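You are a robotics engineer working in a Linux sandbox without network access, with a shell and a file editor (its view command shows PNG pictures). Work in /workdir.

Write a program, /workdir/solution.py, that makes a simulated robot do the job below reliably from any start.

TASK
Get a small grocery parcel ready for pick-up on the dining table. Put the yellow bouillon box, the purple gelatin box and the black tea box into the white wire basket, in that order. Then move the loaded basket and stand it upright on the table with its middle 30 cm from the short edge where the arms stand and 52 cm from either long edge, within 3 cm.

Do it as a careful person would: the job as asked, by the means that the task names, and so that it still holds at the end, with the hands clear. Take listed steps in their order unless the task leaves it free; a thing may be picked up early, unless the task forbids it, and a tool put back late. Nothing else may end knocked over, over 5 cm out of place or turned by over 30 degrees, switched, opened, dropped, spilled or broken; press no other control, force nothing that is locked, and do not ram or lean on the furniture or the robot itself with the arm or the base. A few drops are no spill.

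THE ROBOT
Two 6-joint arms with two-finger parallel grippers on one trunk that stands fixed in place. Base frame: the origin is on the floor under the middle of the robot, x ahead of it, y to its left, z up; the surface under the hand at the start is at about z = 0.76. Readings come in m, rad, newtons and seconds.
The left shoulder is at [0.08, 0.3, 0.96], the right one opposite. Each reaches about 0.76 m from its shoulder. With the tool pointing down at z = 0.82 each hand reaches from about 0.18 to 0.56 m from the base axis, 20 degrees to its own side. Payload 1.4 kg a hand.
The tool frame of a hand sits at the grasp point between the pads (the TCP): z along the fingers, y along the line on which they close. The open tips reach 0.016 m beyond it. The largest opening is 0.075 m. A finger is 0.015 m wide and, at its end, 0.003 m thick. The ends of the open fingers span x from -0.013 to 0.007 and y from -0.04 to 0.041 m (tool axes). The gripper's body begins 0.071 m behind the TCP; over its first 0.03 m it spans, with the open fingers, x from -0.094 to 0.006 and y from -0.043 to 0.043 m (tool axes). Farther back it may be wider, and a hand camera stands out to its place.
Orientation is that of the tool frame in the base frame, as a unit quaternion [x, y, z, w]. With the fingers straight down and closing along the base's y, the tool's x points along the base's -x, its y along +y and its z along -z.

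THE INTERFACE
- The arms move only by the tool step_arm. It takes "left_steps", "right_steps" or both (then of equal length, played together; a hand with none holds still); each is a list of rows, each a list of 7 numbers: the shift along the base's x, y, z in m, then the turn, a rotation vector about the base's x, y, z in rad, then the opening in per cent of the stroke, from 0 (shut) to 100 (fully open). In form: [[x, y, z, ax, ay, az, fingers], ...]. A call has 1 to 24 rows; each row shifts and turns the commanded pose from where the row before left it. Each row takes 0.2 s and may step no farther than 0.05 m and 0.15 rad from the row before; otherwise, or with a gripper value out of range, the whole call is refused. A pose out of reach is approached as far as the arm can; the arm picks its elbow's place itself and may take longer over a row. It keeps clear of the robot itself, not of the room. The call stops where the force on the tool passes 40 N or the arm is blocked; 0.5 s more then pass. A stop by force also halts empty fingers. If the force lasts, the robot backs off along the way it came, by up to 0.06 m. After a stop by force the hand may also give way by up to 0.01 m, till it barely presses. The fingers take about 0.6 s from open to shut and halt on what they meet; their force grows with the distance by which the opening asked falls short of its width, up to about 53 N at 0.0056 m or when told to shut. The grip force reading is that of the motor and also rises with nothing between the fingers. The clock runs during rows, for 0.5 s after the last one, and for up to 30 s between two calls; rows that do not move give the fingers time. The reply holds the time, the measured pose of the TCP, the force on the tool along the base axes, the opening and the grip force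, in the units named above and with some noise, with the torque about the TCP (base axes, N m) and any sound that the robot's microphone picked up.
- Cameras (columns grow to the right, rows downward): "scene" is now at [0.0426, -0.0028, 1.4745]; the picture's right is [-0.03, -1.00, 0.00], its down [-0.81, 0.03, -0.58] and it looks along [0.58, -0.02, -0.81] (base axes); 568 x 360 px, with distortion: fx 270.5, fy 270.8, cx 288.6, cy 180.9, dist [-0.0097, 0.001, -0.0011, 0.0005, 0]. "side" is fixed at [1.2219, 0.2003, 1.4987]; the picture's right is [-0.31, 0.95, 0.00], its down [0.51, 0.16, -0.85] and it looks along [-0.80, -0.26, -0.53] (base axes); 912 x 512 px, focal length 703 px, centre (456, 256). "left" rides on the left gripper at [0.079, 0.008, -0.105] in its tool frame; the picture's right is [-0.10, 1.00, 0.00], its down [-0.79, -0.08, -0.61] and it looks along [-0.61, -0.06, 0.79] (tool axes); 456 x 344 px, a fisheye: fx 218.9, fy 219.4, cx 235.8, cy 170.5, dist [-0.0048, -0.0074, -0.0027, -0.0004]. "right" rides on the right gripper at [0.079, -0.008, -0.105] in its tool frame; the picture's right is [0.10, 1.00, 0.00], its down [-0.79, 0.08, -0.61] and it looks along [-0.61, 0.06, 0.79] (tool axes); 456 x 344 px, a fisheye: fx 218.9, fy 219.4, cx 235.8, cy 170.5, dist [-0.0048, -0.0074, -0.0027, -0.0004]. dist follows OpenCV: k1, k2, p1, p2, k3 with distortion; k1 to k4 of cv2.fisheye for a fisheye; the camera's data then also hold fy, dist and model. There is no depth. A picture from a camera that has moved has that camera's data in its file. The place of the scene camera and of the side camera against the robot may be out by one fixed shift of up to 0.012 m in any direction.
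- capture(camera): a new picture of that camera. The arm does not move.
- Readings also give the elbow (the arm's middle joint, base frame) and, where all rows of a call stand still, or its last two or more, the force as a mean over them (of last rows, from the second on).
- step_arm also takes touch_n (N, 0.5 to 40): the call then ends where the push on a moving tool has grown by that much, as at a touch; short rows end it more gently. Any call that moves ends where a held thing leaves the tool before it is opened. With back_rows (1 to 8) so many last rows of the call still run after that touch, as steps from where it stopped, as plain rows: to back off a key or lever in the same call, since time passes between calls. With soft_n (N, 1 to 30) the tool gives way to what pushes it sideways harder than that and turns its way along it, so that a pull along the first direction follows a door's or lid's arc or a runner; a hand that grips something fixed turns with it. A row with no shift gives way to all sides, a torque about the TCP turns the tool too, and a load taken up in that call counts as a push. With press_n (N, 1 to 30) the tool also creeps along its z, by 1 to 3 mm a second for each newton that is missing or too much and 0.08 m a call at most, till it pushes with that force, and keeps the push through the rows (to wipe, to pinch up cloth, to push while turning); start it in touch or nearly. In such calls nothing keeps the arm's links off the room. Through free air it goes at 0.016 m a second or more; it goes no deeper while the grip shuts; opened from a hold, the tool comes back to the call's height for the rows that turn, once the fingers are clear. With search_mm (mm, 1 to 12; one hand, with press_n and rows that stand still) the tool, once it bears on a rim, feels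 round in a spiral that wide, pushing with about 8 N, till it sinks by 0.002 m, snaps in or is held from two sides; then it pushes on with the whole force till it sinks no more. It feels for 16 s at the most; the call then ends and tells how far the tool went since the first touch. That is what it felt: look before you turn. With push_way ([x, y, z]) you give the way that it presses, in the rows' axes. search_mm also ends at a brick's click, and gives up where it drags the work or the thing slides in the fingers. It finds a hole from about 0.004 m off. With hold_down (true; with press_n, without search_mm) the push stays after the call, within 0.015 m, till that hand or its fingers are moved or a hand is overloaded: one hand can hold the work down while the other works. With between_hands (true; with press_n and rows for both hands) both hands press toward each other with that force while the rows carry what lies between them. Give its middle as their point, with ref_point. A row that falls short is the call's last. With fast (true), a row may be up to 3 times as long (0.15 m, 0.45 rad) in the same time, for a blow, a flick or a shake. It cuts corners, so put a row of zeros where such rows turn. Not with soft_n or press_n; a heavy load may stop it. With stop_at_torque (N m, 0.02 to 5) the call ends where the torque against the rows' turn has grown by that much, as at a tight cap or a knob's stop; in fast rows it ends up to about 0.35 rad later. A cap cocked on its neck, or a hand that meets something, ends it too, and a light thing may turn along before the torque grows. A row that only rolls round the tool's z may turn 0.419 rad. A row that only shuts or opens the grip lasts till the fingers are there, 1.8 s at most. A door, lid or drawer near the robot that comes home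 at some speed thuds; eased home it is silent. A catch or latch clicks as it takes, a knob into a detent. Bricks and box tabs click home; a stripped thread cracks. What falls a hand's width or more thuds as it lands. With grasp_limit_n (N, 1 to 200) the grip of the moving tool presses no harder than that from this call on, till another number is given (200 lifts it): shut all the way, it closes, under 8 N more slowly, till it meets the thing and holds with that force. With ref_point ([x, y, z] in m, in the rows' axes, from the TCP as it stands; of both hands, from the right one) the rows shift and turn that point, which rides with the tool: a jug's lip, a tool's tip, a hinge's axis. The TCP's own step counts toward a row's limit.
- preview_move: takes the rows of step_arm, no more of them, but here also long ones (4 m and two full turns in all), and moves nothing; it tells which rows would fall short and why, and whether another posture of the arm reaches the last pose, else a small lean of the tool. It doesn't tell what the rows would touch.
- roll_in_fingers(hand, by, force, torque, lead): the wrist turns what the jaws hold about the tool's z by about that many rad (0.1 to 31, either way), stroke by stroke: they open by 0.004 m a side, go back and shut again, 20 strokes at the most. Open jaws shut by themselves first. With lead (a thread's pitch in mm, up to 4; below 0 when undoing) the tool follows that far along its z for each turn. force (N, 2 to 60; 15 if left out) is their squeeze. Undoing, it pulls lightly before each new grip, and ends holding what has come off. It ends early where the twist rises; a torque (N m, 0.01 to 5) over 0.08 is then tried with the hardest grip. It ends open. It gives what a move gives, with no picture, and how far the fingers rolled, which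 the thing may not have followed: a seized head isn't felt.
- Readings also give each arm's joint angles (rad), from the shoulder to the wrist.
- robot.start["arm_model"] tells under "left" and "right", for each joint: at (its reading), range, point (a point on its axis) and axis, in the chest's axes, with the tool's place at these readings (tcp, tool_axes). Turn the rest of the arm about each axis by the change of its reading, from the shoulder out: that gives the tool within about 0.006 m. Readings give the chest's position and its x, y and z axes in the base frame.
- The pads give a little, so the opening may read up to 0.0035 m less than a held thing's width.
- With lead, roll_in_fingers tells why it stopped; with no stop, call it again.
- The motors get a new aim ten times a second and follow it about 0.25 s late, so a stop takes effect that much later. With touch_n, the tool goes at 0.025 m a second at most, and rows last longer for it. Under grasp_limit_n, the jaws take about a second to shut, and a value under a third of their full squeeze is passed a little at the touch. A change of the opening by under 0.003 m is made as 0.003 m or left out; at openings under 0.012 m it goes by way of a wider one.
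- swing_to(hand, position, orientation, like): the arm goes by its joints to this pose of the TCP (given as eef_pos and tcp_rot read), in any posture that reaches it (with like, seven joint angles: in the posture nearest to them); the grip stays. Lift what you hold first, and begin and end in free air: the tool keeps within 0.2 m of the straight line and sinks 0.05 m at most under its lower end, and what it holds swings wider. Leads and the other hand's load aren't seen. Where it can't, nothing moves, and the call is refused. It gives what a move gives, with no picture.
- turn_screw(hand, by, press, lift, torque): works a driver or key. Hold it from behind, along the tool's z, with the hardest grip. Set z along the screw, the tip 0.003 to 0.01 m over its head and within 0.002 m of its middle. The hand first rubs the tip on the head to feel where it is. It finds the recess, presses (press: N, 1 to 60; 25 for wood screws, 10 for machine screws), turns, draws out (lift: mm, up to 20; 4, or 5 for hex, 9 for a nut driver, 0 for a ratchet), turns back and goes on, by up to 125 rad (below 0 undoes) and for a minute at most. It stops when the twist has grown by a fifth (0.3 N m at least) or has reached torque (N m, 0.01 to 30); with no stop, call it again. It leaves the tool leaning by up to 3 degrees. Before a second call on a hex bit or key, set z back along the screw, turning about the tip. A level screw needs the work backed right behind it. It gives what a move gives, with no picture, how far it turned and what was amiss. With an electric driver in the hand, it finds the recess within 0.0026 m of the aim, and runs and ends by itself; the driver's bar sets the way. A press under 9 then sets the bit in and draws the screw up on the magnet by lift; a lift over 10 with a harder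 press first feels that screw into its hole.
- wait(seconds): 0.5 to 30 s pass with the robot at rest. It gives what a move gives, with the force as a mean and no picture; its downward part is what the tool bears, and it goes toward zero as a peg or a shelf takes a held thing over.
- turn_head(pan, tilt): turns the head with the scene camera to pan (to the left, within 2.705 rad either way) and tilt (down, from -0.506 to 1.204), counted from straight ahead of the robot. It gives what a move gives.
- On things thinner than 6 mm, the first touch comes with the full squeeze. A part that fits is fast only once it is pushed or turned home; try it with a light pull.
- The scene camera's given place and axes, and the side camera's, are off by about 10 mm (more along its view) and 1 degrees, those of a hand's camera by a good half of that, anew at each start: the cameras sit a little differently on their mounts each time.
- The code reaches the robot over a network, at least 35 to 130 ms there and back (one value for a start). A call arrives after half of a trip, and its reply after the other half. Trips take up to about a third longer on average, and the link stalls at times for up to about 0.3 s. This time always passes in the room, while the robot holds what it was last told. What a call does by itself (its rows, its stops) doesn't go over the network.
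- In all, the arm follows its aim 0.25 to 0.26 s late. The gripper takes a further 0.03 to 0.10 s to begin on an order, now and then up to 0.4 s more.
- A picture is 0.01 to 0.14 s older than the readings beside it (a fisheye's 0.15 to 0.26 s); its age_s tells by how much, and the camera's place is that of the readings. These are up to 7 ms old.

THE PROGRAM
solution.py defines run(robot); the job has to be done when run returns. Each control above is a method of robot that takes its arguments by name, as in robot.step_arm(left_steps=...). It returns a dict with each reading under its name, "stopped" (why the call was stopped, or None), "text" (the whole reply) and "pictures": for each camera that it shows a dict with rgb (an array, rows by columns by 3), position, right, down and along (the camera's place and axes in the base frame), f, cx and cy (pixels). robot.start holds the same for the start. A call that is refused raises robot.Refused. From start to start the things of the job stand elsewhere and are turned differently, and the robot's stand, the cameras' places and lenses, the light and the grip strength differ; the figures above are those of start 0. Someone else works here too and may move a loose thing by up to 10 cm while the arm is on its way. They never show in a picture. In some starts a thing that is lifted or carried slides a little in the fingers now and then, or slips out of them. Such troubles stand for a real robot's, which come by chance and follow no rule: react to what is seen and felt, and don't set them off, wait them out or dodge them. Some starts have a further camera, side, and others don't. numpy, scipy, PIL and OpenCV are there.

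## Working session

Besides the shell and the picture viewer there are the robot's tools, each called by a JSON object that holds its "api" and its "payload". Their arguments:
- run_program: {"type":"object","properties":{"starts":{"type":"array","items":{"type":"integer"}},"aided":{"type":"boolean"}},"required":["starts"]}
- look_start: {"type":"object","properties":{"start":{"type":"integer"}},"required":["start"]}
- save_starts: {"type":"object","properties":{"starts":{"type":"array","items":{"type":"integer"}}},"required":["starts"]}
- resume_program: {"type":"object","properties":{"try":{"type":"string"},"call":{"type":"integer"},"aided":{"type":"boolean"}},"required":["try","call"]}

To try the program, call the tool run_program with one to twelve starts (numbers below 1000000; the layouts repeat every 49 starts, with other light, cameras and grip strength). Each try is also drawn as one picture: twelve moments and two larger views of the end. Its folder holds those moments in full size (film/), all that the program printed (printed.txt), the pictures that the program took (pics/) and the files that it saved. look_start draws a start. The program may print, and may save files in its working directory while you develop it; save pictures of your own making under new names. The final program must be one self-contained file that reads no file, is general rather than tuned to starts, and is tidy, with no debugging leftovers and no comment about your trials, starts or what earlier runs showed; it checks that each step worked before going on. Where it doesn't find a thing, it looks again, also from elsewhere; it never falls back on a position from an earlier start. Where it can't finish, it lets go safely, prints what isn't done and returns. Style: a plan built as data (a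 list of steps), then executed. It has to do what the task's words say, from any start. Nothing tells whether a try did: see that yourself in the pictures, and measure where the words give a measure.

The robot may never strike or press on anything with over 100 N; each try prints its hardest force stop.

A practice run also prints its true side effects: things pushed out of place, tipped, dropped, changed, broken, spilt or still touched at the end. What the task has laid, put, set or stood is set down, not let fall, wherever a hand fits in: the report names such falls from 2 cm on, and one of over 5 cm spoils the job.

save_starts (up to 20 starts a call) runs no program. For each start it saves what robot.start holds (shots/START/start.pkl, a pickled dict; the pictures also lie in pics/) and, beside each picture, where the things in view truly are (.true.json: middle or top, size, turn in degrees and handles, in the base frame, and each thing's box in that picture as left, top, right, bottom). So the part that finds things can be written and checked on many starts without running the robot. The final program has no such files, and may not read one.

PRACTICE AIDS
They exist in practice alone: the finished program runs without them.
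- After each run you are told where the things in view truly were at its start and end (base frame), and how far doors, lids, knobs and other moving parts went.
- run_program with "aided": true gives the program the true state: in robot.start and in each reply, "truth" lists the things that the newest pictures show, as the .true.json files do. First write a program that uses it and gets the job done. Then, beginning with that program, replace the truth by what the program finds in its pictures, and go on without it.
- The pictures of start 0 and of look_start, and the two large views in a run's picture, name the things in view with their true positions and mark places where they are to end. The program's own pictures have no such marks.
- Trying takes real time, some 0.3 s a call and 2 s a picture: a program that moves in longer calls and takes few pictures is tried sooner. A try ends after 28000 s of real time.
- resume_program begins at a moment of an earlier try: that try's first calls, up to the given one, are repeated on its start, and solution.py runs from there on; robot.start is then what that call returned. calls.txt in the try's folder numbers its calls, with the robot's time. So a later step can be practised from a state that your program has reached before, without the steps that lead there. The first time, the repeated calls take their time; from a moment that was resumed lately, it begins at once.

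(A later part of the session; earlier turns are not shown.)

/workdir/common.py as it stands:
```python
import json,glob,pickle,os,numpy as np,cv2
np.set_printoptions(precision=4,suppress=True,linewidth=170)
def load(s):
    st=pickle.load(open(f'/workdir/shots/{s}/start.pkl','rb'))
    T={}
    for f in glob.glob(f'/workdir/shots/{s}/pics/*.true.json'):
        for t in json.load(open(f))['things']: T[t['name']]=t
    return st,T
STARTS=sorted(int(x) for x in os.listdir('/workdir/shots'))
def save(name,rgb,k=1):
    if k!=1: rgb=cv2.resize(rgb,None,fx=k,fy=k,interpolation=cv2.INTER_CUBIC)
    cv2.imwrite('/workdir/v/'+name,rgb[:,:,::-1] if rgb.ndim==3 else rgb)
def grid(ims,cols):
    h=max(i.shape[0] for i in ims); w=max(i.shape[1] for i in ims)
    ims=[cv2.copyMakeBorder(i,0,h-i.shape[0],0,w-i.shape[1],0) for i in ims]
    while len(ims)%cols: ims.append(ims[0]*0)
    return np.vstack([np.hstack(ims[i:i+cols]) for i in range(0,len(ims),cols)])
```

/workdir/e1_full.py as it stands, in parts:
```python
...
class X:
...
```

{"api": "run_program", "payload": {"starts": [0,7,10], "aided": true}}

```text
start 0: the program ran to its end; ended at 84 s after 69 calls; force stops 0; side effects: none; picture: runs/007_start0/film.png
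truly, at the start (base frame, m): bouillon box middle [0.525, 0.343, 0.796], turned -93.0 degrees; chest basket top [0.501, 0.083, 0.766], turned 0.0 degrees; box of gelatin middle [0.461, -0.387, 0.797], turned 25.0 degrees; box of black tea middle [0.694, -0.309, 0.797], turned 40.0 degrees; freezer basket middle [0.501, 0.083, 0.845], turned 0.0 degrees; dining table top [1.36, -0.07, 0.76], turned -90.0 degrees
truly, at the end (base frame, m): bouillon box middle [0.525, 0.343, 0.796], turned -93.0 degrees; chest basket top [0.501, 0.083, 0.766], turned 0.0 degrees; box of gelatin middle [0.461, -0.387, 0.797], turned 25.0 degrees; box of black tea middle [0.694, -0.309, 0.797], turned 40.0 degrees; freezer basket middle [0.501, 0.083, 0.845], turned 0.0 degrees; dining table top [1.36, -0.07, 0.76], turned -90.0 degrees
0.12] [ 1.  -0.3 -3.9] [0.24 0.46 0.14] [-0.4, -1.1, -2.6] 22.3
left 10 [-0.28  0.47  1.03  1.34  1.07 -0.94] [-1.  -1.5  1.6] [0.53 0.03 0.3 ] [-5.9, -3.3, -3.3] 24.7
left 11 [ 0.59 -0.31  2.1   0.5   1.7   0.34] [ 0.6 -0.5  0.9] [ 0.03  0.6  -0.25] [2.2, -0.6, 0.9] 27.3
left 12 [ 0.5  -0.05  1.67  1.38  1.52 -0.31] [-1.3 -0.3 -0.9] [-0.09  0.15  0.31] [-2.8, 1.6, -2.7] 29.9
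left 13 [ 0.12 -0.14  1.83  1.21  1.16 -1.02] [ 0.8 -0.7  0.9] [ 0.28 -0.29  0.02] [-0.4, -2.2, 1.9] 32.1
left 14 [ 0.16  0.23  1.47  0.92  1.44 -0.04] [-3.9  0.9 -0.1] [0.06 0.19 0.07] [-3.6, 1.5, -2.3] 34.8
left 15 [ 0.23  0.02  1.6   1.03  1.14 -0.79] [ 2.4  0.2 -1.1] [ 0.05 -0.03  0.79] [3.7, 0.0, 0.7] 37.4
left 16 [-0.33 -0.27  1.69  1.23  1.22 -0.64] [ 0.1 -2.1 -3.1] [-0.21  0.66 -0.24] [0.9, -0.7, -1.0] 39.5
right 1 [ 0.8   0.78  0.56  1.43  1.64 -0.07] [-1.  -2.6 -3. ] [-0.8   1.   -0.41] [2.0, 1.9, 2.9] 45.1
right 2 [-0.09  0.44  1.14  1.34  1.01 -1.34] [-2.3  0.4  0.6] [-0.36  0.   -0.29] [-4.6, 1.1, -1.7] 47.9
right 3 [-0.1   0.09  1.79  0.72  0.75 -0.77] [ 2.4 -0.8 -1.7] [-0.55 -0.04  0.15] [3.6, 0.0, 1.4] 49.9
right 4 [ 0.24  0.43  1.31  1.07  0.92 -0.78] [-1.5  0.6  2.1] [ 0.41 -0.15  0.33] [-5.0, -0.8, -1.9] 51.7
right 5 [0.78 0.46 0.99 1.22 1.96 0.9 ] [-1.  -1.5  1.4] [ 0.07 -0.1   0.5 ] [-2.8, -4.2, -3.6] 55.1
right 6 [ 0.05  0.02  1.48  0.97  1.08 -0.59] [-0.9  0.3  0. ] [-0.06 -0.11 -0.51] [-3.5, 1.2, -3.3] 57.9
right 7 [ 0.13 -0.48  2.07  1.13  0.98 -1.19] [ 4.  -0.2  2.2] [ 0.17 -0.85 -0.47] [3.1, -0.9, 1.7] 59.9
right 8 [-0.38  0.24  1.44  1.29  0.77 -1.24] [-2.   1.6  0.2] [-0.44  0.07  0.31] [-3.7, 2.1, -2.6] 62.1
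right 9 [ 0.61 -0.52  2.16  0.58  1.69  0.1 ] [-1.1  0.   1.6] [-0.03  0.08  0.41] [-0.6, -1.7, -1.9] 64.3
right 10 [ 0.26 -0.17  1.83  1.17  1.37 -0.44] [-1.3 -0.1 -1.1] [-0.25 -0.02 -0.16] [-2.4, 0.8, -1.6] 66.5
right 11 [ 0.5   0.26  1.47  0.81  1.16 -0.69] [-3.1 -2.7  0.3] [-0.6   0.32 -0.54] [-3.1, -1.2, -0.9] 68.7
right 12 [1.06 0.2  1.38 1.18 2.08 0.87] [-0.5 -1.9  0.3] [-0.04  0.13 -0.02] [-0.9, -3.6, -1.9] 71.9
right 13 [ 0.87 -0.26  2.1   0.49  1.69  0.05] [-0.4  1.  -0. ] [-0.38  0.27 -0.02] [1.2, 2.6, 1.9] 74.1
right 14 [ 0.22  0.17  1.26  1.3   0.99 -0.92] [-3.  -2.7 -1. ] [-0.39 -0.09 -0.69] [-3.7, -0.1, -3.4] 76.1
right 15 [-0.49  0.17  1.61  1.42  1.   -1.65] [1.6 0.1 3.4] [-0.28 -0.73 -0.  ] [0.0, 0.5, -0.1] 78.5
right 16 [0.92 0.05 1.88 0.48 2.1  0.23] [-0.5 -1.3 -0.3] [0.14 0.13 0.35] [-2.1, -3.2, -1.3] 81.5
real 169.23063943299348

start 7: the program ran to its end; ended at 82 s after 69 calls; force stops 0; side effects: none; picture: runs/007_start7/film.png
truly, at the start (base frame, m): bouillon box middle [0.569, 0.4, 0.796], turned 124.0 degrees; chest basket top [0.482, -0.047, 0.766], turned 0.0 degrees; box of gelatin middle [0.524, -0.358, 0.797], turned 30.0 degrees; box of black tea middle [0.737, -0.205, 0.797], turned -107.0 degrees; freezer basket middle [0.482, -0.047, 0.845], turned 0.0 degrees
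truly, at the end (base frame, m): bouillon box middle [0.569, 0.4, 0.796], turned 124.0 degrees; chest basket top [0.482, -0.047, 0.766], turned 0.0 degrees; box of gelatin middle [0.524, -0.358, 0.797], turned 30.0 degrees; box of black tea middle [0.737, -0.205, 0.797], turned -107.0 degrees; freezer basket middle [0.482, -0.047, 0.845], turned 0.0 degrees; dining table top [1.41, -0.07, 0.76], turned -90.0 degrees
19 1.64 0.53 1.76 0.01] [-2.8  2.3 -0.9] [-0.3   0.3  -0.44] [-3.4, 2.6, -2.8] 22.6
left 10 [ 0.15 -0.18  1.76  1.29  1.43 -0.61] [ 1.2 -1.1 -0. ] [-0.04  0.05  0.06] [1.4, -1.3, 0.3] 25.0
left 11 [0.81 0.64 0.81 1.26 1.98 0.94] [1.2 0.8 3.3] [-0.66 -0.3  -0.03] [-3.6, 6.3, -3.0] 27.8
left 12 [0.7  0.36 1.24 1.3  1.67 0.43] [ 1.7 -2.8 -2.4] [ 0.26 -0.07  0.09] [3.6, -3.5, 2.0] 29.9
left 13 [-0.02 -0.34  2.03  0.66  1.06 -0.36] [-1.   1.1 -1.6] [-0.1   0.5   0.21] [3.5, -0.7, 2.5] 32.3
left 14 [ 0.07 -0.16  1.98  0.7   1.32 -0.59] [-0.6  1.1  0.6] [-0.35 -0.13  0.14] [-2.5, 0.6, -2.5] 33.9
left 15 [0.87 0.45 1.22 1.19 1.68 0.41] [-0.2  1.9  1.8] [-0.32 -0.07 -0.43] [-3.6, 4.5, -2.4] 36.5
left 16 [-0.15  0.55  1.14  1.11  0.76 -0.97] [-0.5  1.4  1.6] [ 0.39 -0.21  0.17] [-5.6, -1.9, -1.9] 39.4
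right 1 [-0.1   0.34  1.06  1.38  0.8  -1.34] [-0.8 -1.6  1.1] [-0.16 -0.13 -0.87] [-3.1, 0.9, -3.3] 46.8
right 2 [-0.33  0.26  1.39  1.36  1.14 -1.46] [-0.   1.2 -0.9] [ 0.57  0.67 -0.01] [4.1, -2.2, 1.9] 48.8
right 3 [-0.11  0.07  1.38  1.27  1.11 -0.95] [-0.4 -0.5 -1.7] [0.11 0.31 0.03] [3.0, -1.8, 3.2] 50.4
right 4 [-0.25 -0.03  1.68  1.14  1.03 -1.01] [ 0.2 -0.8 -0.6] [-0.27  0.76 -0.09] [3.0, -0.9, 2.6] 51.8
right 5 [ 1.13 -0.03  1.75  0.91  2.39  1.1 ] [-0.7 -1.3  0.4] [0.09 0.19 0.29] [0.7, -2.6, -3.0] 54.6
right 6 [ 0.09  0.35  1.37  0.94  1.11 -0.52] [-1.  -2.9  2.7] [-0.06 -0.22 -0.33] [-5.7, -0.1, -1.7] 57.2
right 7 [-0.31  0.25  1.36  1.35  1.13 -1.42] [-0.2 -0.5 -5. ] [ 0.61  0.62 -0.18] [1.9, 0.0, -0.7] 59.3
right 8 [ 0.12  0.28  1.2   1.29  1.09 -1.13] [-5.1 -1.5  0.3] [-0.21  0.08  0.14] [-3.8, -0.2, -1.7] 61.3
right 9 [ 0.95 -0.08  1.86  0.67  1.95  0.22] [-1.4 -0.3  2. ] [0.11 0.04 0.26] [-0.7, -3.7, -1.1] 63.7
right 10 [-0.27 -0.6   2.29  0.98  0.66 -0.75] [-0.1  0.9 -2.1] [-0.27  0.58 -0.13] [-0.4, 3.0, -2.0] 66.0
right 11 [ 0.83 -0.28  2.    0.92  1.72  0.34] [-1.3 -0.3 -0. ] [0.19 0.07 0.3 ] [-0.5, -2.2, -2.1] 68.0
right 12 [-0.01  0.52  1.19  1.02  0.77 -0.91] [-0.5  0.1  3.3] [-0.39 -0.26 -0.58] [-6.3, 1.0, -1.7] 70.6
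right 13 [-0.07  0.45  1.14  1.19  0.77 -1.33] [ 1.3 -1.  -6.7] [-0.06  0.93 -0.2 ] [-1.5, 1.4, -2.8] 72.2
right 14 [-0.11 -0.24  1.71  1.25  0.89 -1.12] [2.4 2.4 3.4] [ 0.24 -0.88  0.51] [1.6, 1.0, 1.9] 74.3
right 15 [0.7  0.17 1.52 0.79 1.57 0.18] [-0.1 -1.5  2.3] [-0.02  0.09  0.45] [-2.4, -2.4, -2.3] 76.7
right 16 [0.79 0.13 1.7  0.53 1.95 0.4 ] [ 1.4 -0.2 -1.8] [-0.29  0.4   0.24] [3.0, 2.0, 2.1] 78.5
real 164.83000825499767

start 10: the program ran to its end; ended at 90 s after 69 calls; force stops 0; side effects: none; picture: runs/007_start10/film.png
truly, at the start (base frame, m): bouillon box middle [0.532, 0.319, 0.796], turned -107.0 degrees; chest basket top [0.472, 0.038, 0.766], turned 0.0 degrees; box of gelatin middle [0.413, -0.373, 0.797], turned -56.0 degrees; box of black tea middle [0.676, -0.283, 0.797], turned 178.0 degrees; freezer basket middle [0.472, 0.038, 0.845], turned 0.0 degrees; dining table top [1.36, -0.02, 0.76], turned -90.0 degrees
truly, at the end (base frame, m): bouillon box middle [0.532, 0.319, 0.796], turned -107.0 degrees; chest basket top [0.472, 0.038, 0.766], turned 0.0 degrees; box of gelatin middle [0.413, -0.373, 0.797], turned -56.0 degrees; box of black tea middle [0.676, -0.283, 0.797], turned 178.0 degrees; freezer basket middle [0.472, 0.038, 0.845], turned 0.0 degrees; dining table top [1.36, -0.02, 0.76], turned -90.0 degrees
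  0.13  1.69  0.67  1.58 -0.24] [-1.2 -0.6  3.7] [-0.3  -0.49  0.18] [0.4, -1.2, 1.5] 26.1
left 10 [-0.66 -0.5   2.11  1.16  1.01 -0.86] [-0.7 -1.  -2.7] [0.2  0.42 0.31] [0.8, -0.2, -0.6] 28.8
left 11 [ 0.32 -0.1   1.77  0.96  1.37 -0.41] [-3.1  1.9 -1.2] [-0.09  0.19 -0.17] [-2.3, 1.6, -2.8] 31.1
left 12 [-0.34  0.04  1.66  1.37  0.91 -1.44] [-1.6 -0.  -1.6] [0.57 0.17 0.23] [-2.4, -2.6, -2.4] 32.9
left 13 [ 0.76 -0.42  1.96  0.72  1.89  0.22] [-1.3  1.8 -2.7] [ 0.24  0.22 -0.32] [-1.0, 2.0, -2.0] 35.4
left 14 [ 0.29  0.44  1.18  1.3   1.45 -0.21] [-2.4  0.4  1. ] [ 0.18 -0.35  0.26] [-5.2, 0.6, -2.5] 37.7
left 15 [-0.32 -0.31  1.9   1.28  0.65 -1.48] [ 1.8  2.8 -1.7] [0.31 0.16 0.28] [2.6, 0.0, 1.5] 40.6
left 16 [0.77 0.07 1.53 0.98 2.03 0.64] [-0.6  3.5 -0.6] [-0.33 -0.1  -0.31] [-2.2, 3.5, -3.2] 43.9
right 1 [0.85 0.52 1.12 1.13 1.93 0.46] [0.3 0.4 2.5] [ 0.69 -0.05 -0.47] [-4.1, -4.9, -2.8] 49.8
right 2 [ 0.    0.32  1.27  1.14  1.09 -0.62] [-1.  -1.3  0.7] [-0.33 -0.43 -0.34] [-4.7, 0.8, -2.8] 52.3
right 3 [-0.4  -0.06  1.69  1.2   0.64 -0.91] [ 2.5 -2.9 -1.2] [-0.45  0.29 -0.47] [2.2, -2.3, 2.9] 54.2
right 4 [0.7  0.32 1.26 1.26 1.62 0.22] [-1.3 -1.4 -0. ] [ 0.15 -0.19  0.1 ] [-2.5, -3.8, -3.6] 56.7
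right 5 [1.23 0.21 1.41 1.42 2.35 1.62] [-1.3 -2.4 -0.3] [ 0.12  0.53 -0.08] [-0.5, -2.7, -1.6] 59.6
right 6 [ 0.85 -0.08  1.65  0.83  1.84  0.55] [ 0.2  0.  -3.6] [-0.72  0.38 -0.39] [1.5, 1.7, 0.1] 61.9
right 7 [ 0.74 -0.28  1.69  1.07  1.57 -0.  ] [2.7 2.3 0.1] [ 0.15 -0.23 -0.6 ] [0.5, 2.7, 2.2] 64.0
right 8 [ 0.31  0.32  1.21  1.42  0.99 -1.35] [-1.7 -1.   0.4] [-0.18 -0.33 -0.24] [-4.2, 0.0, -2.9] 66.7
right 9 [ 0.59 -0.    1.68  0.84  1.31 -0.16] [ 0.6 -1.  -1.8] [-0.4   0.46 -0.03] [3.8, 0.8, 2.0] 69.4
right 10 [-0.24  0.42  1.25  1.38  1.13 -1.35] [-0.1  0.1  2. ] [-0.05 -0.52 -0.18] [-5.6, 1.2, -2.2] 72.0
right 11 [0.84 0.12 1.6  0.79 1.68 0.09] [-1.9 -1.4  0.2] [-0.18  0.34  0.3 ] [-1.8, -3.4, -2.4] 75.1
right 12 [ 0.34 -0.05  1.81  0.62  0.93 -0.46] [-0.4 -0.1 -2. ] [-0.53  0.17 -0.53] [-1.5, -0.7, -1.5] 77.4
right 13 [ 0.95  0.26  1.45  0.92  1.54 -0.31] [-0.8 -1.7  0.8] [ 0.32 -0.38  0.32] [-2.8, -3.4, -2.3] 79.5
right 14 [-0.39  0.41  1.35  1.37  0.74 -1.55] [-1.1 -1.2  1.3] [-0.92 -0.1  -0.18] [-4.2, 3.5, -2.0] 82.8
right 15 [0.95 0.04 1.7  0.88 1.79 0.3 ] [-0.7 -1.4 -0.1] [0.09 0.27 0.33] [-1.6, -3.4, -2.4] 85.9
right 16 [0.72 0.04 1.46 1.33 1.55 0.11] [ 0.6 -0.6  0.4] [-0.2  -0.5  -0.28] [-2.4, -1.8, -2.5] 87.5
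real 177.53922786300245
```

```bash
cd /workdir; ls runs runs/007_start0
```

```text
runs:
004_start0
004_start10
004_start7
005_start0
006_start1
007_start0
007_start10
007_start7

runs/007_start0:
calls.txt
film
film.png
log.pkl
pics
printed.txt
solution.py
```

```bash
cd /workdir; cat > vis.py <<'E'
import numpy as np,cv2
from scipy.spatial.transform import Rotation as Rot
TABLE=0.76
class View:
    def __init__(s,pic):
        s.rgb=np.asarray(pic['rgb']); s.C=np.array(pic['position'],float)
        R=np.array([pic['right'],pic['down'],pic['along']],float).T; U,_,V=np.linalg.svd(R); s.R=U@V
        s.f=np.array([pic['f'],pic.get('fy',pic['f'])]); s.c=np.array([pic['cx'],pic['cy']])
        s.fish=pic.get('model')=='fisheye'; s.d=np.array(pic.get('dist',[0]*5),float)
        s.gray=s.rgb.astype(np.float32).mean(2)
    def project(s,P,C=None,R=None):
        q=(P-(s.C if C is None else C))@(s.R if R is None else R)
        x,y,z=q[...,0],q[...,1],q[...,2]; d=s.d
        if s.fish:
            r=np.hypot(x,y)+1e-12; t=np.arctan2(r,z); t2=t*t
            k=t*(1+t2*(d[0]+t2*(d[1]+t2*(d[2]+t2*d[3]))))/r
            u,v=x*k,y*k; ok=t<1.0
        else:
            zz=np.maximum(z,1e-3); x=x/zz; y=y/zz; r2=x*x+y*y
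            k=1+r2*(d[0]+r2*(d[1]+r2*d[4]))
            u=x*k+2*d[2]*x*y+d[3]*(r2+2*x*x); v=y*k+d[2]*(r2+2*y*y)+2*d[3]*x*y; ok=(z>0.05)&(r2<2.5)
        uv=np.stack([u,v],-1)*s.f+s.c; h,w=s.gray.shape
        return uv,ok&(uv[...,0]>1)&(uv[...,0]<w-2)&(uv[...,1]>1)&(uv[...,1]<h-2)
def sample(img,uv):
    sh=uv.shape[:-1]; uv=uv.reshape(-1,2).astype(np.float32); n=len(uv); pad=(-n)%512
    uv=np.vstack([uv,np.zeros((pad,2),np.float32)]).reshape(-1,512,2)
    o=cv2.remap(img,uv,None,cv2.INTER_LINEAR,borderMode=cv2.BORDER_REPLICATE)
    return o.reshape(-1,*img.shape[2:])[:n].reshape(*sh,*img.shape[2:])
def ridge(view,P,T,rad,C,R,reach):
    uv,ok=view.project(P,C,R); t=view.project(P+T*1e-3,C,R)[0]-uv
    t/=np.linalg.norm(t,axis=1)[:,None]+1e-9; n=np.stack([-t[:,1],t[:,0]],1)
    w=np.maximum(rad*view.f[0]/np.linalg.norm(P-C,axis=1),0.7)
    o=np.arange(-reach,reach+.01,.5)
    def line(off): 
        b=uv[:,None]+n[:,None]*(o[None]+off[:,None])[...,None]
        return sum(sample(view.gray,b+t[:,None]*k) for k in (-1.5,0,1.5))/3
    mid=(line(0*w)+line(.55*w)+line(-.55*w))/3; a,b=line(w+1.5),line(-w-1.5)
    resp=mid-(a+b)/2; good=mid-np.maximum(a,b)
    i=np.clip(np.argmax(np.minimum(resp,2*good)*(1-.3*(o/reach)**2),1),1,len(o)-2); k=np.arange(len(P))
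    y0,y1,y2=resp[k,i-1],resp[k,i],resp[k,i+1]
    off=o[i]+.5*np.clip((y0-y2)/(2*np.minimum(y0-2*y1+y2,-1e-3)),-1,1)
    ok&=(good[k,i]>12)&(np.abs(off)<reach-.4)
    return uv+n*off[:,None],n,ok
E
cat > fitbasket.py <<'E'
from common import *; from vis import *
from scipy.optimize import least_squares
import scipy.sparse as sp
names='a1 b1 z1 a0 b0 z0 du v1 v2 zc zl bt bb at ab hu hz hv'.split()
p0=np.array([.176,.099,.146,.166,.087,.003,.0567,.02,.06,.003,.006,.097,.087,.176,.166,.193,.167,.055])
def segs(p):
    a1,b1,z1,a0,b0,z0,du,v1,v2,zc,zl,bt,bb,at,ab,hu,hz,hv=p; S=[]
    for s in (1,-1):
        S+=[((s*b1,-.145,z1),(s*b1,.145,z1),.004,14),((-.07,s*a1,z1),(.07,s*a1,z1),.004,8),((s*b0,-.14,z0),(s*b0,.14,z0),.003,14),((-.06,s*a0,z0),(.06,s*a0,z0),.003,7),((-.04,s*hu,hz),(.04,s*hu,hz),.003,6)]
        for t in (1,-1): S+=[((t*hv,s*(a1+.3*(hu-a1)),z1+.3*(hz-z1)),(t*hv,s*(a1+.8*(hu-a1)),z1+.8*(hz-z1)),.003,2)]
        for k in range(-2,3): S+=[((s*bb,k*du,.02),(s*bt,k*du,.135),.002,5)]
        for v in (v1,v2,-v1,-v2): S+=[((v,s*ab,.02),(v,s*at,.135),.002,5)]
    for k in range(-2,3): S+=[((-.075,k*du,zc),(.075,k*du,zc),.002,7)]
    for v in (v1,v2,-v1,-v2): S+=[((v,-.155,zl),(v,.155,zl),.002,12)]
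    P=[];T=[];r=[]
    for a,b,rad,n in S:
        a=np.array(a);b=np.array(b); t=(np.arange(n)+.5)/n
        P.append(a+(b-a)*t[:,None]); T+=[(b-a)/np.linalg.norm(b-a)]*n; r+=[rad]*n
    return np.vstack(P),np.array(T),np.array(r)
def boxfit(view,s,cam):
    th=[t for t in json.load(open(f'shots/{s}/pics/000_{cam}.true.json'))['things'] if 'box' in t]
    def res(x):
        R=Rot.from_rotvec(x[:3]).as_matrix()@view.R; o=[]
        for t in th:
            Q=np.array([[i,j,k] for i in(-.5,.5) for j in(-.5,.5) for k in(-.5,.5)])*t['size']
            uv=view.project(Rot.from_euler('z',t['yaw'],degrees=True).apply(Q)+t['centre'],view.C+x[3:],R)[0]
            e=np.r_[uv.min(0),uv.max(0)]-t['box']; h,w=view.gray.shape
            o+=list(e*(np.array([t['box'][0]>0,t['box'][1]>0,t['box'][2]<w,t['box'][3]<h])))
        return np.r_[o,x[:3]/.02,x[3:]/.01]
    return least_squares(res,np.zeros(6),loss='soft_l1').x
if __name__=='__main__':
    D=[]
    for s in [16,31,20,25,46,14,15,47,0,1,4,6,7,9,10,22,23,26,27,28,29,34,45,48,8,30]:
        st,T=load(s); v=View(st['pictures']['side']); D.append([v,np.array([*T['freezer basket']['centre'][:2],TABLE]),boxfit(v,s,'side')])
    p=p0.copy(); X=np.array([d[2] for d in D])
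    pose=lambda v,x:(v.C+x[3:],Rot.from_rotvec(x[:3]).as_matrix()@v.R)
    for reach in (6,5,4,3,3,2,2):
        P,T,r=segs(p); M=[ridge(v,P+b,T,r,*pose(v,x),reach) for (v,b,_),x in zip(D,X)]
        def res(z):
            P=segs(z[:len(p)])[0]; o=[]
            for (v,b,_),x,(uv,n,ok) in zip(D,z[len(p):].reshape(-1,6),M):
                o+=[((v.project(P[ok]+b,*pose(v,x))[0]-uv[ok])*n[ok]).sum(1),x[:3]/.02*.3,x[3:]/.008*.3]
            a=z[:len(p)]
            return np.concatenate(o+[[(a[15]+.003-.196)*3000,(a[1]+.004-.103)*3000,(a[5]-.003)*3000]])
        S=sp.lil_matrix((len(res(np.r_[p,X.ravel()])),len(p)+X.size),dtype=int); S[:,:len(p)]=1; i=0
        for k,m in enumerate(M): n=m[2].sum()+6; S[i:i+n,len(p)+6*k:len(p)+6*k+6]=1; i+=n
        o=least_squares(res,np.r_[p,X.ravel()],loss='cauchy',f_scale=reach/5,jac_sparsity=S,x_scale=.01,max_nfev=25)
        p=o.x[:len(p)]; X=o.x[len(p):].reshape(-1,6); print(reach,np.median(abs(o.fun)),len(o.fun),p)
    print(dict(zip(names,p.round(4).tolist()))); print(np.degrees(X[:,:3]).std(0),X[:,3:].mean(0),X[:,3:].std(0))
    ims=[]
    for (v,b,_),x in list(zip(D,X))[:2]:
        uv=v.project(segs(p)[0]+b,*pose(v,x))[0]; im=cv2.resize(v.rgb,None,fx=2.5,fy=2.5,interpolation=cv2.INTER_CUBIC); uv=(uv+.5)*2.5-.5
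        for q in uv: cv2.circle(im,tuple(np.round(q).astype(int)),2,(255,0,0),-1)
        lo=uv.min(0).astype(int)-30; hi=uv.max(0).astype(int)+30; ims.append(im[lo[1]:hi[1],lo[0]:hi[0]])
    save('a.png',grid(ims,2))
E
time timeout 500 python3 fitbasket.py
```

```text
6 0.7060124175350253 4529 [ 0.1805  0.101   0.1573  0.1672  0.0882 -0.0086  0.0547  0.0225  0.0674 -0.0036  0.0104  0.0943  0.0873  0.1814  0.173   0.1929  0.1715  0.0511]
5 0.5782858418688308 5108 [ 0.1811  0.1009  0.1588  0.1682  0.088  -0.011   0.0538  0.0227  0.0678 -0.0061  0.0108  0.0939  0.0882  0.1808  0.179   0.1928  0.1723  0.0507]
4 0.48056267582594475 4909 [ 0.1812  0.1008  0.1587  0.1685  0.0875 -0.011   0.0535  0.0227  0.0679 -0.0067  0.0107  0.0945  0.0886  0.1805  0.1799  0.1926  0.1726  0.0509]
3 0.3834217834227974 4586 [ 0.1813  0.1007  0.1585  0.1688  0.0874 -0.0106  0.0535  0.0226  0.0679 -0.0068  0.0105  0.095   0.0887  0.1805  0.1801  0.1926  0.1726  0.0513]
3 0.3708027069245093 4574 [ 0.1813  0.1006  0.1585  0.1691  0.0873 -0.0105  0.0534  0.0226  0.0679 -0.0069  0.0105  0.0954  0.0886  0.1805  0.1801  0.1926  0.1725  0.0514]
2 0.2666492847990868 3994 [ 0.1815  0.1004  0.1584  0.1694  0.0874 -0.0099  0.0534  0.0226  0.0679 -0.0072  0.0104  0.0955  0.0886  0.1805  0.1801  0.1925  0.1725  0.0517]
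2 0.25279464623113435 3947 [ 0.1815  0.1003  0.1584  0.1695  0.0875 -0.0098  0.0533  0.0226  0.0679 -0.0073  0.0103  0.0956  0.0886  0.1805  0.1801  0.1925  0.1725  0.0519]
{'a1': 0.1815, 'b1': 0.1003, 'z1': 0.1584, 'a0': 0.1695, 'b0': 0.0875, 'z0': -0.0098, 'du': 0.0533, 'v1': 0.0226, 'v2': 0.0679, 'zc': -0.0073, 'zl': 0.0103, 'bt': 0.0956, 'bb': 0.0886, 'at': 0.1805, 'ab': 0.1801, 'hu': 0.1925, 'hz': 0.1725, 'hv': 0.0519}
[0.4749 0.744  0.4636] [ 0.0062 -0.      0.0145] [0.0145 0.0052 0.0101]
real	0m23.771s
user	0m19.407s
sys	0m0.425s
```

View /workdir/v/a.png

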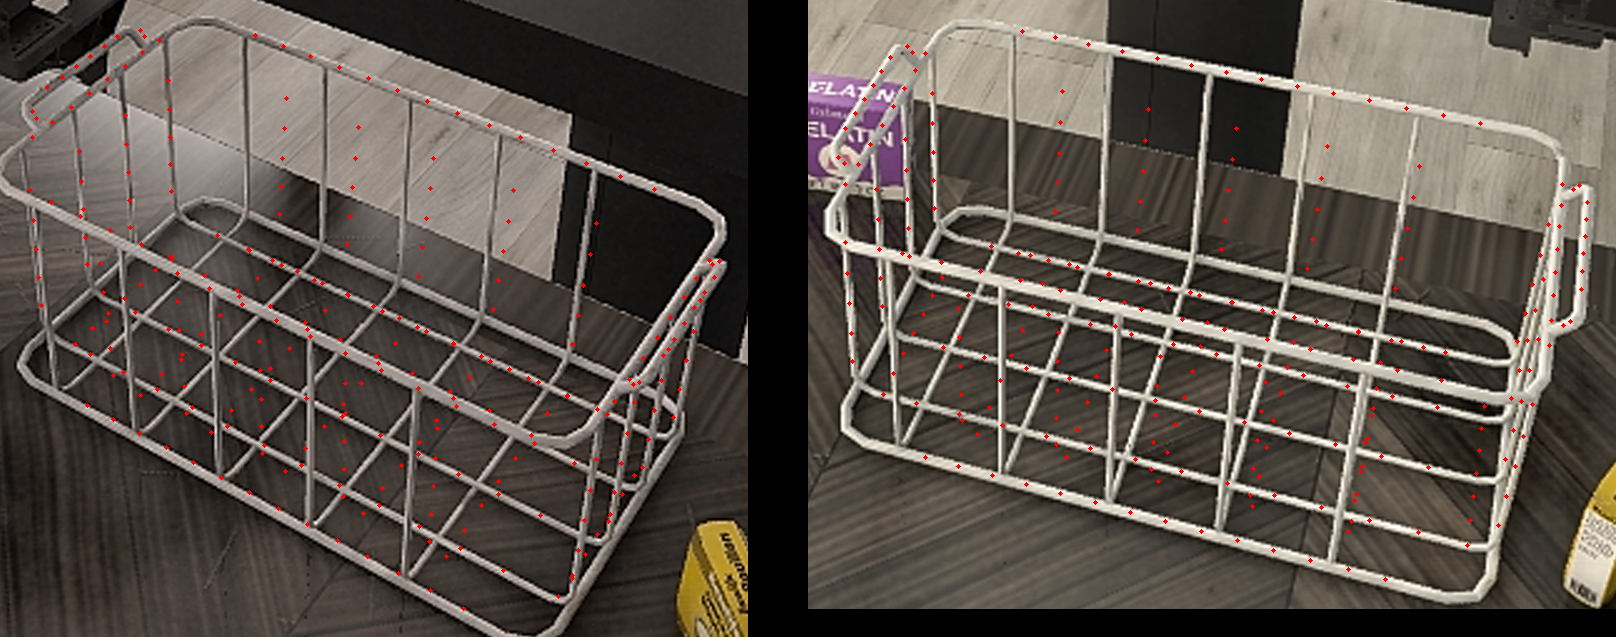

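```bash
cd /workdir; cat > fitbasket2.py <<'E'
from common import *; from vis import *; from fitbasket import boxfit
from scipy.optimize import least_squares
names='a1 b1 z1 a0 b0 z0 zc zl bt bb at ab hu hz hv u1 u2 u3 u4 u5 v1 v2 v3 v4'.split()
p0=np.array([.179,.099,.162,.167,.087,.003,.005,.008,.096,.087,.177,.168,.193,.167,.052,-.138,-.079,-.02,.04,.099,-.066,-.022,.022,.066])
def segs(p):
    a1,b1,z1,a0,b0,z0,zc,zl,bt,bb,at,ab,hu,hz,hv=p[:15]; U=p[15:20]; V=p[20:]; S=[]
    for s in (1,-1):
        S+=[((s*b1,-.145,z1),(s*b1,.145,z1),.004,14),((-.07,s*a1,z1),(.07,s*a1,z1),.004,8),((s*b0,-.14,z0),(s*b0,.14,z0),.003,14),((-.06,s*a0,z0),(.06,s*a0,z0),.003,7),((-.04,s*hu,hz),(.04,s*hu,hz),.003,6)]
        for t in (1,-1): S+=[((t*hv,s*(a1+.3*(hu-a1)),z1+.3*(hz-z1)),(t*hv,s*(a1+.8*(hu-a1)),z1+.8*(hz-z1)),.003,2)]
        for u in U: S+=[((s*bb,u,.02),(s*bt,u,.145),.002,5)]
        for v in V: S+=[((v,s*ab,.02),(v,s*at,.145),.002,5)]
    for u in U: S+=[((-.075,u,zc),(.075,u,zc),.002,7)]
    for v in V: S+=[((v,-.155,zl),(v,.155,zl),.002,12)]
    P=[];T=[];r=[]
    for a,b,rad,n in S:
        a=np.array(a);b=np.array(b); t=(np.arange(n)+.5)/n
        P.append(a+(b-a)*t[:,None]); T+=[(b-a)/np.linalg.norm(b-a)]*n; r+=[rad]*n
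    return np.vstack(P),np.array(T),np.array(r)
if __name__=='__main__':
    D=[]
    for s in [16,31,20,25,46,14,15,47,0,1,4,6,7,9,10,22,23,26,27,28,29,34,45,48,8,30]:
        st,T=load(s); v=View(st['pictures']['side']); D.append([v,np.array([*T['freezer basket']['centre'][:2],TABLE]),boxfit(v,s,'side')])
    p=p0.copy(); X=np.array([d[2] for d in D]); X0=X.copy(); N=len(p)
    pose=lambda v,x:(v.C+x[3:],Rot.from_rotvec(x[:3]).as_matrix()@v.R)
    for reach in (7,7,6,6,5,5,4,3,3,2,2,2):
        P,T,r=segs(p); M=[ridge(v,P+b,T,r,*pose(v,x),reach) for (v,b,_),x in zip(D,X)]
        for it in range(3):
            P=segs(p)[0]; dP=[segs(p+1e-5*e)[0] for e in np.eye(N)]; H=np.zeros((N+X.size,)*2); g=np.zeros(len(H)); rr=[]
            for k,((v,b,_),x,(uv,n,ok)) in enumerate(zip(D,X,M)):
                f=lambda P,x:((v.project(P[ok]+b,*pose(v,x))[0]-uv[ok])*n[ok]).sum(1)
                e=f(P,x); J=np.array([f(Q,x)-e for Q in dP]+[f(P,x+1e-5*d)-e for d in np.eye(6)]).T/1e-5
                w=1/(1+(e/(reach/4))**2)/.3**2; ix=np.r_[:N,N+6*k:N+6*k+6]; H[np.ix_(ix,ix)]+=J.T@(J*w[:,None]); g[ix]+=J.T@(w*e); rr+=list(abs(e))
                pw=1/np.array([.012]*3+[.007]*3)**2; H[ix[N:],ix[N:]]+=pw; g[ix[N:]]+=pw*x
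            H[5,5]+=1e10; g[5]+=1e10*(p[5]-.003); H[12,12]+=1e10; g[12]+=1e10*(p[12]-.193); H[range(N),range(N)]+=1e4
            d=-np.linalg.solve(H,g); p=p+d[:N]; X=X+d[N:].reshape(-1,6)
        print(reach,np.median(rr).round(3),len(rr))
    print(dict(zip(names,p.round(4).tolist()))); print(np.degrees(X[:,:3]).std(0),X[:,3:].mean(0),X[:,3:].std(0)); np.save('bp.npy',p)
    ims=[]
    for (v,b,_),x in [list(zip(D,X))[i] for i in (1,7)]:
        uv=v.project(segs(p)[0]+b,*pose(v,x))[0]; im=cv2.resize(v.rgb,None,fx=2.5,fy=2.5,interpolation=cv2.INTER_CUBIC); uv=(uv+.5)*2.5-.5
        for q in uv: cv2.circle(im,tuple(np.round(q).astype(int)),2,(255,0,0),-1)
        lo=uv.min(0).astype(int)-30; hi=uv.max(0).astype(int)+30; ims.append(im[lo[1]:hi[1],lo[0]:hi[0]])
    save('a.png',grid(ims,2))
E
time timeout 500 python3 fitbasket2.py
```

```text
7 0.428 6136
7 0.362 6494
6 0.337 6446
6 0.327 6426
5 0.287 6333
5 0.274 6337
4 0.22 6161
3 0.173 6007
3 0.163 5982
2 0.127 5652
2 0.12 5601
2 0.118 5590
{'a1': 0.1809, 'b1': 0.1005, 'z1': 0.1703, 'a0': 0.1775, 'b0': 0.0872, 'z0': 0.003, 'zc': 0.016, 'zl': 0.02, 'bt': 0.1006, 'bb': 0.1004, 'at': 0.1812, 'ab': 0.1805, 'hu': 0.193, 'hz': 0.1826, 'hv': 0.0503, 'u1': -0.1406, 'u2': -0.0803, 'u3': -0.02, 'u4': 0.0404, 'u5': 0.1006, 'v1': -0.0705, 'v2': -0.0252, 'v3': 0.02, 'v4': 0.0653}
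[0.4257 0.4174 0.3082] [0.0031 0.0018 0.0226] [0.0076 0.0055 0.0055]
real	0m6.397s
user	0m5.338s
sys	0m0.258s
```

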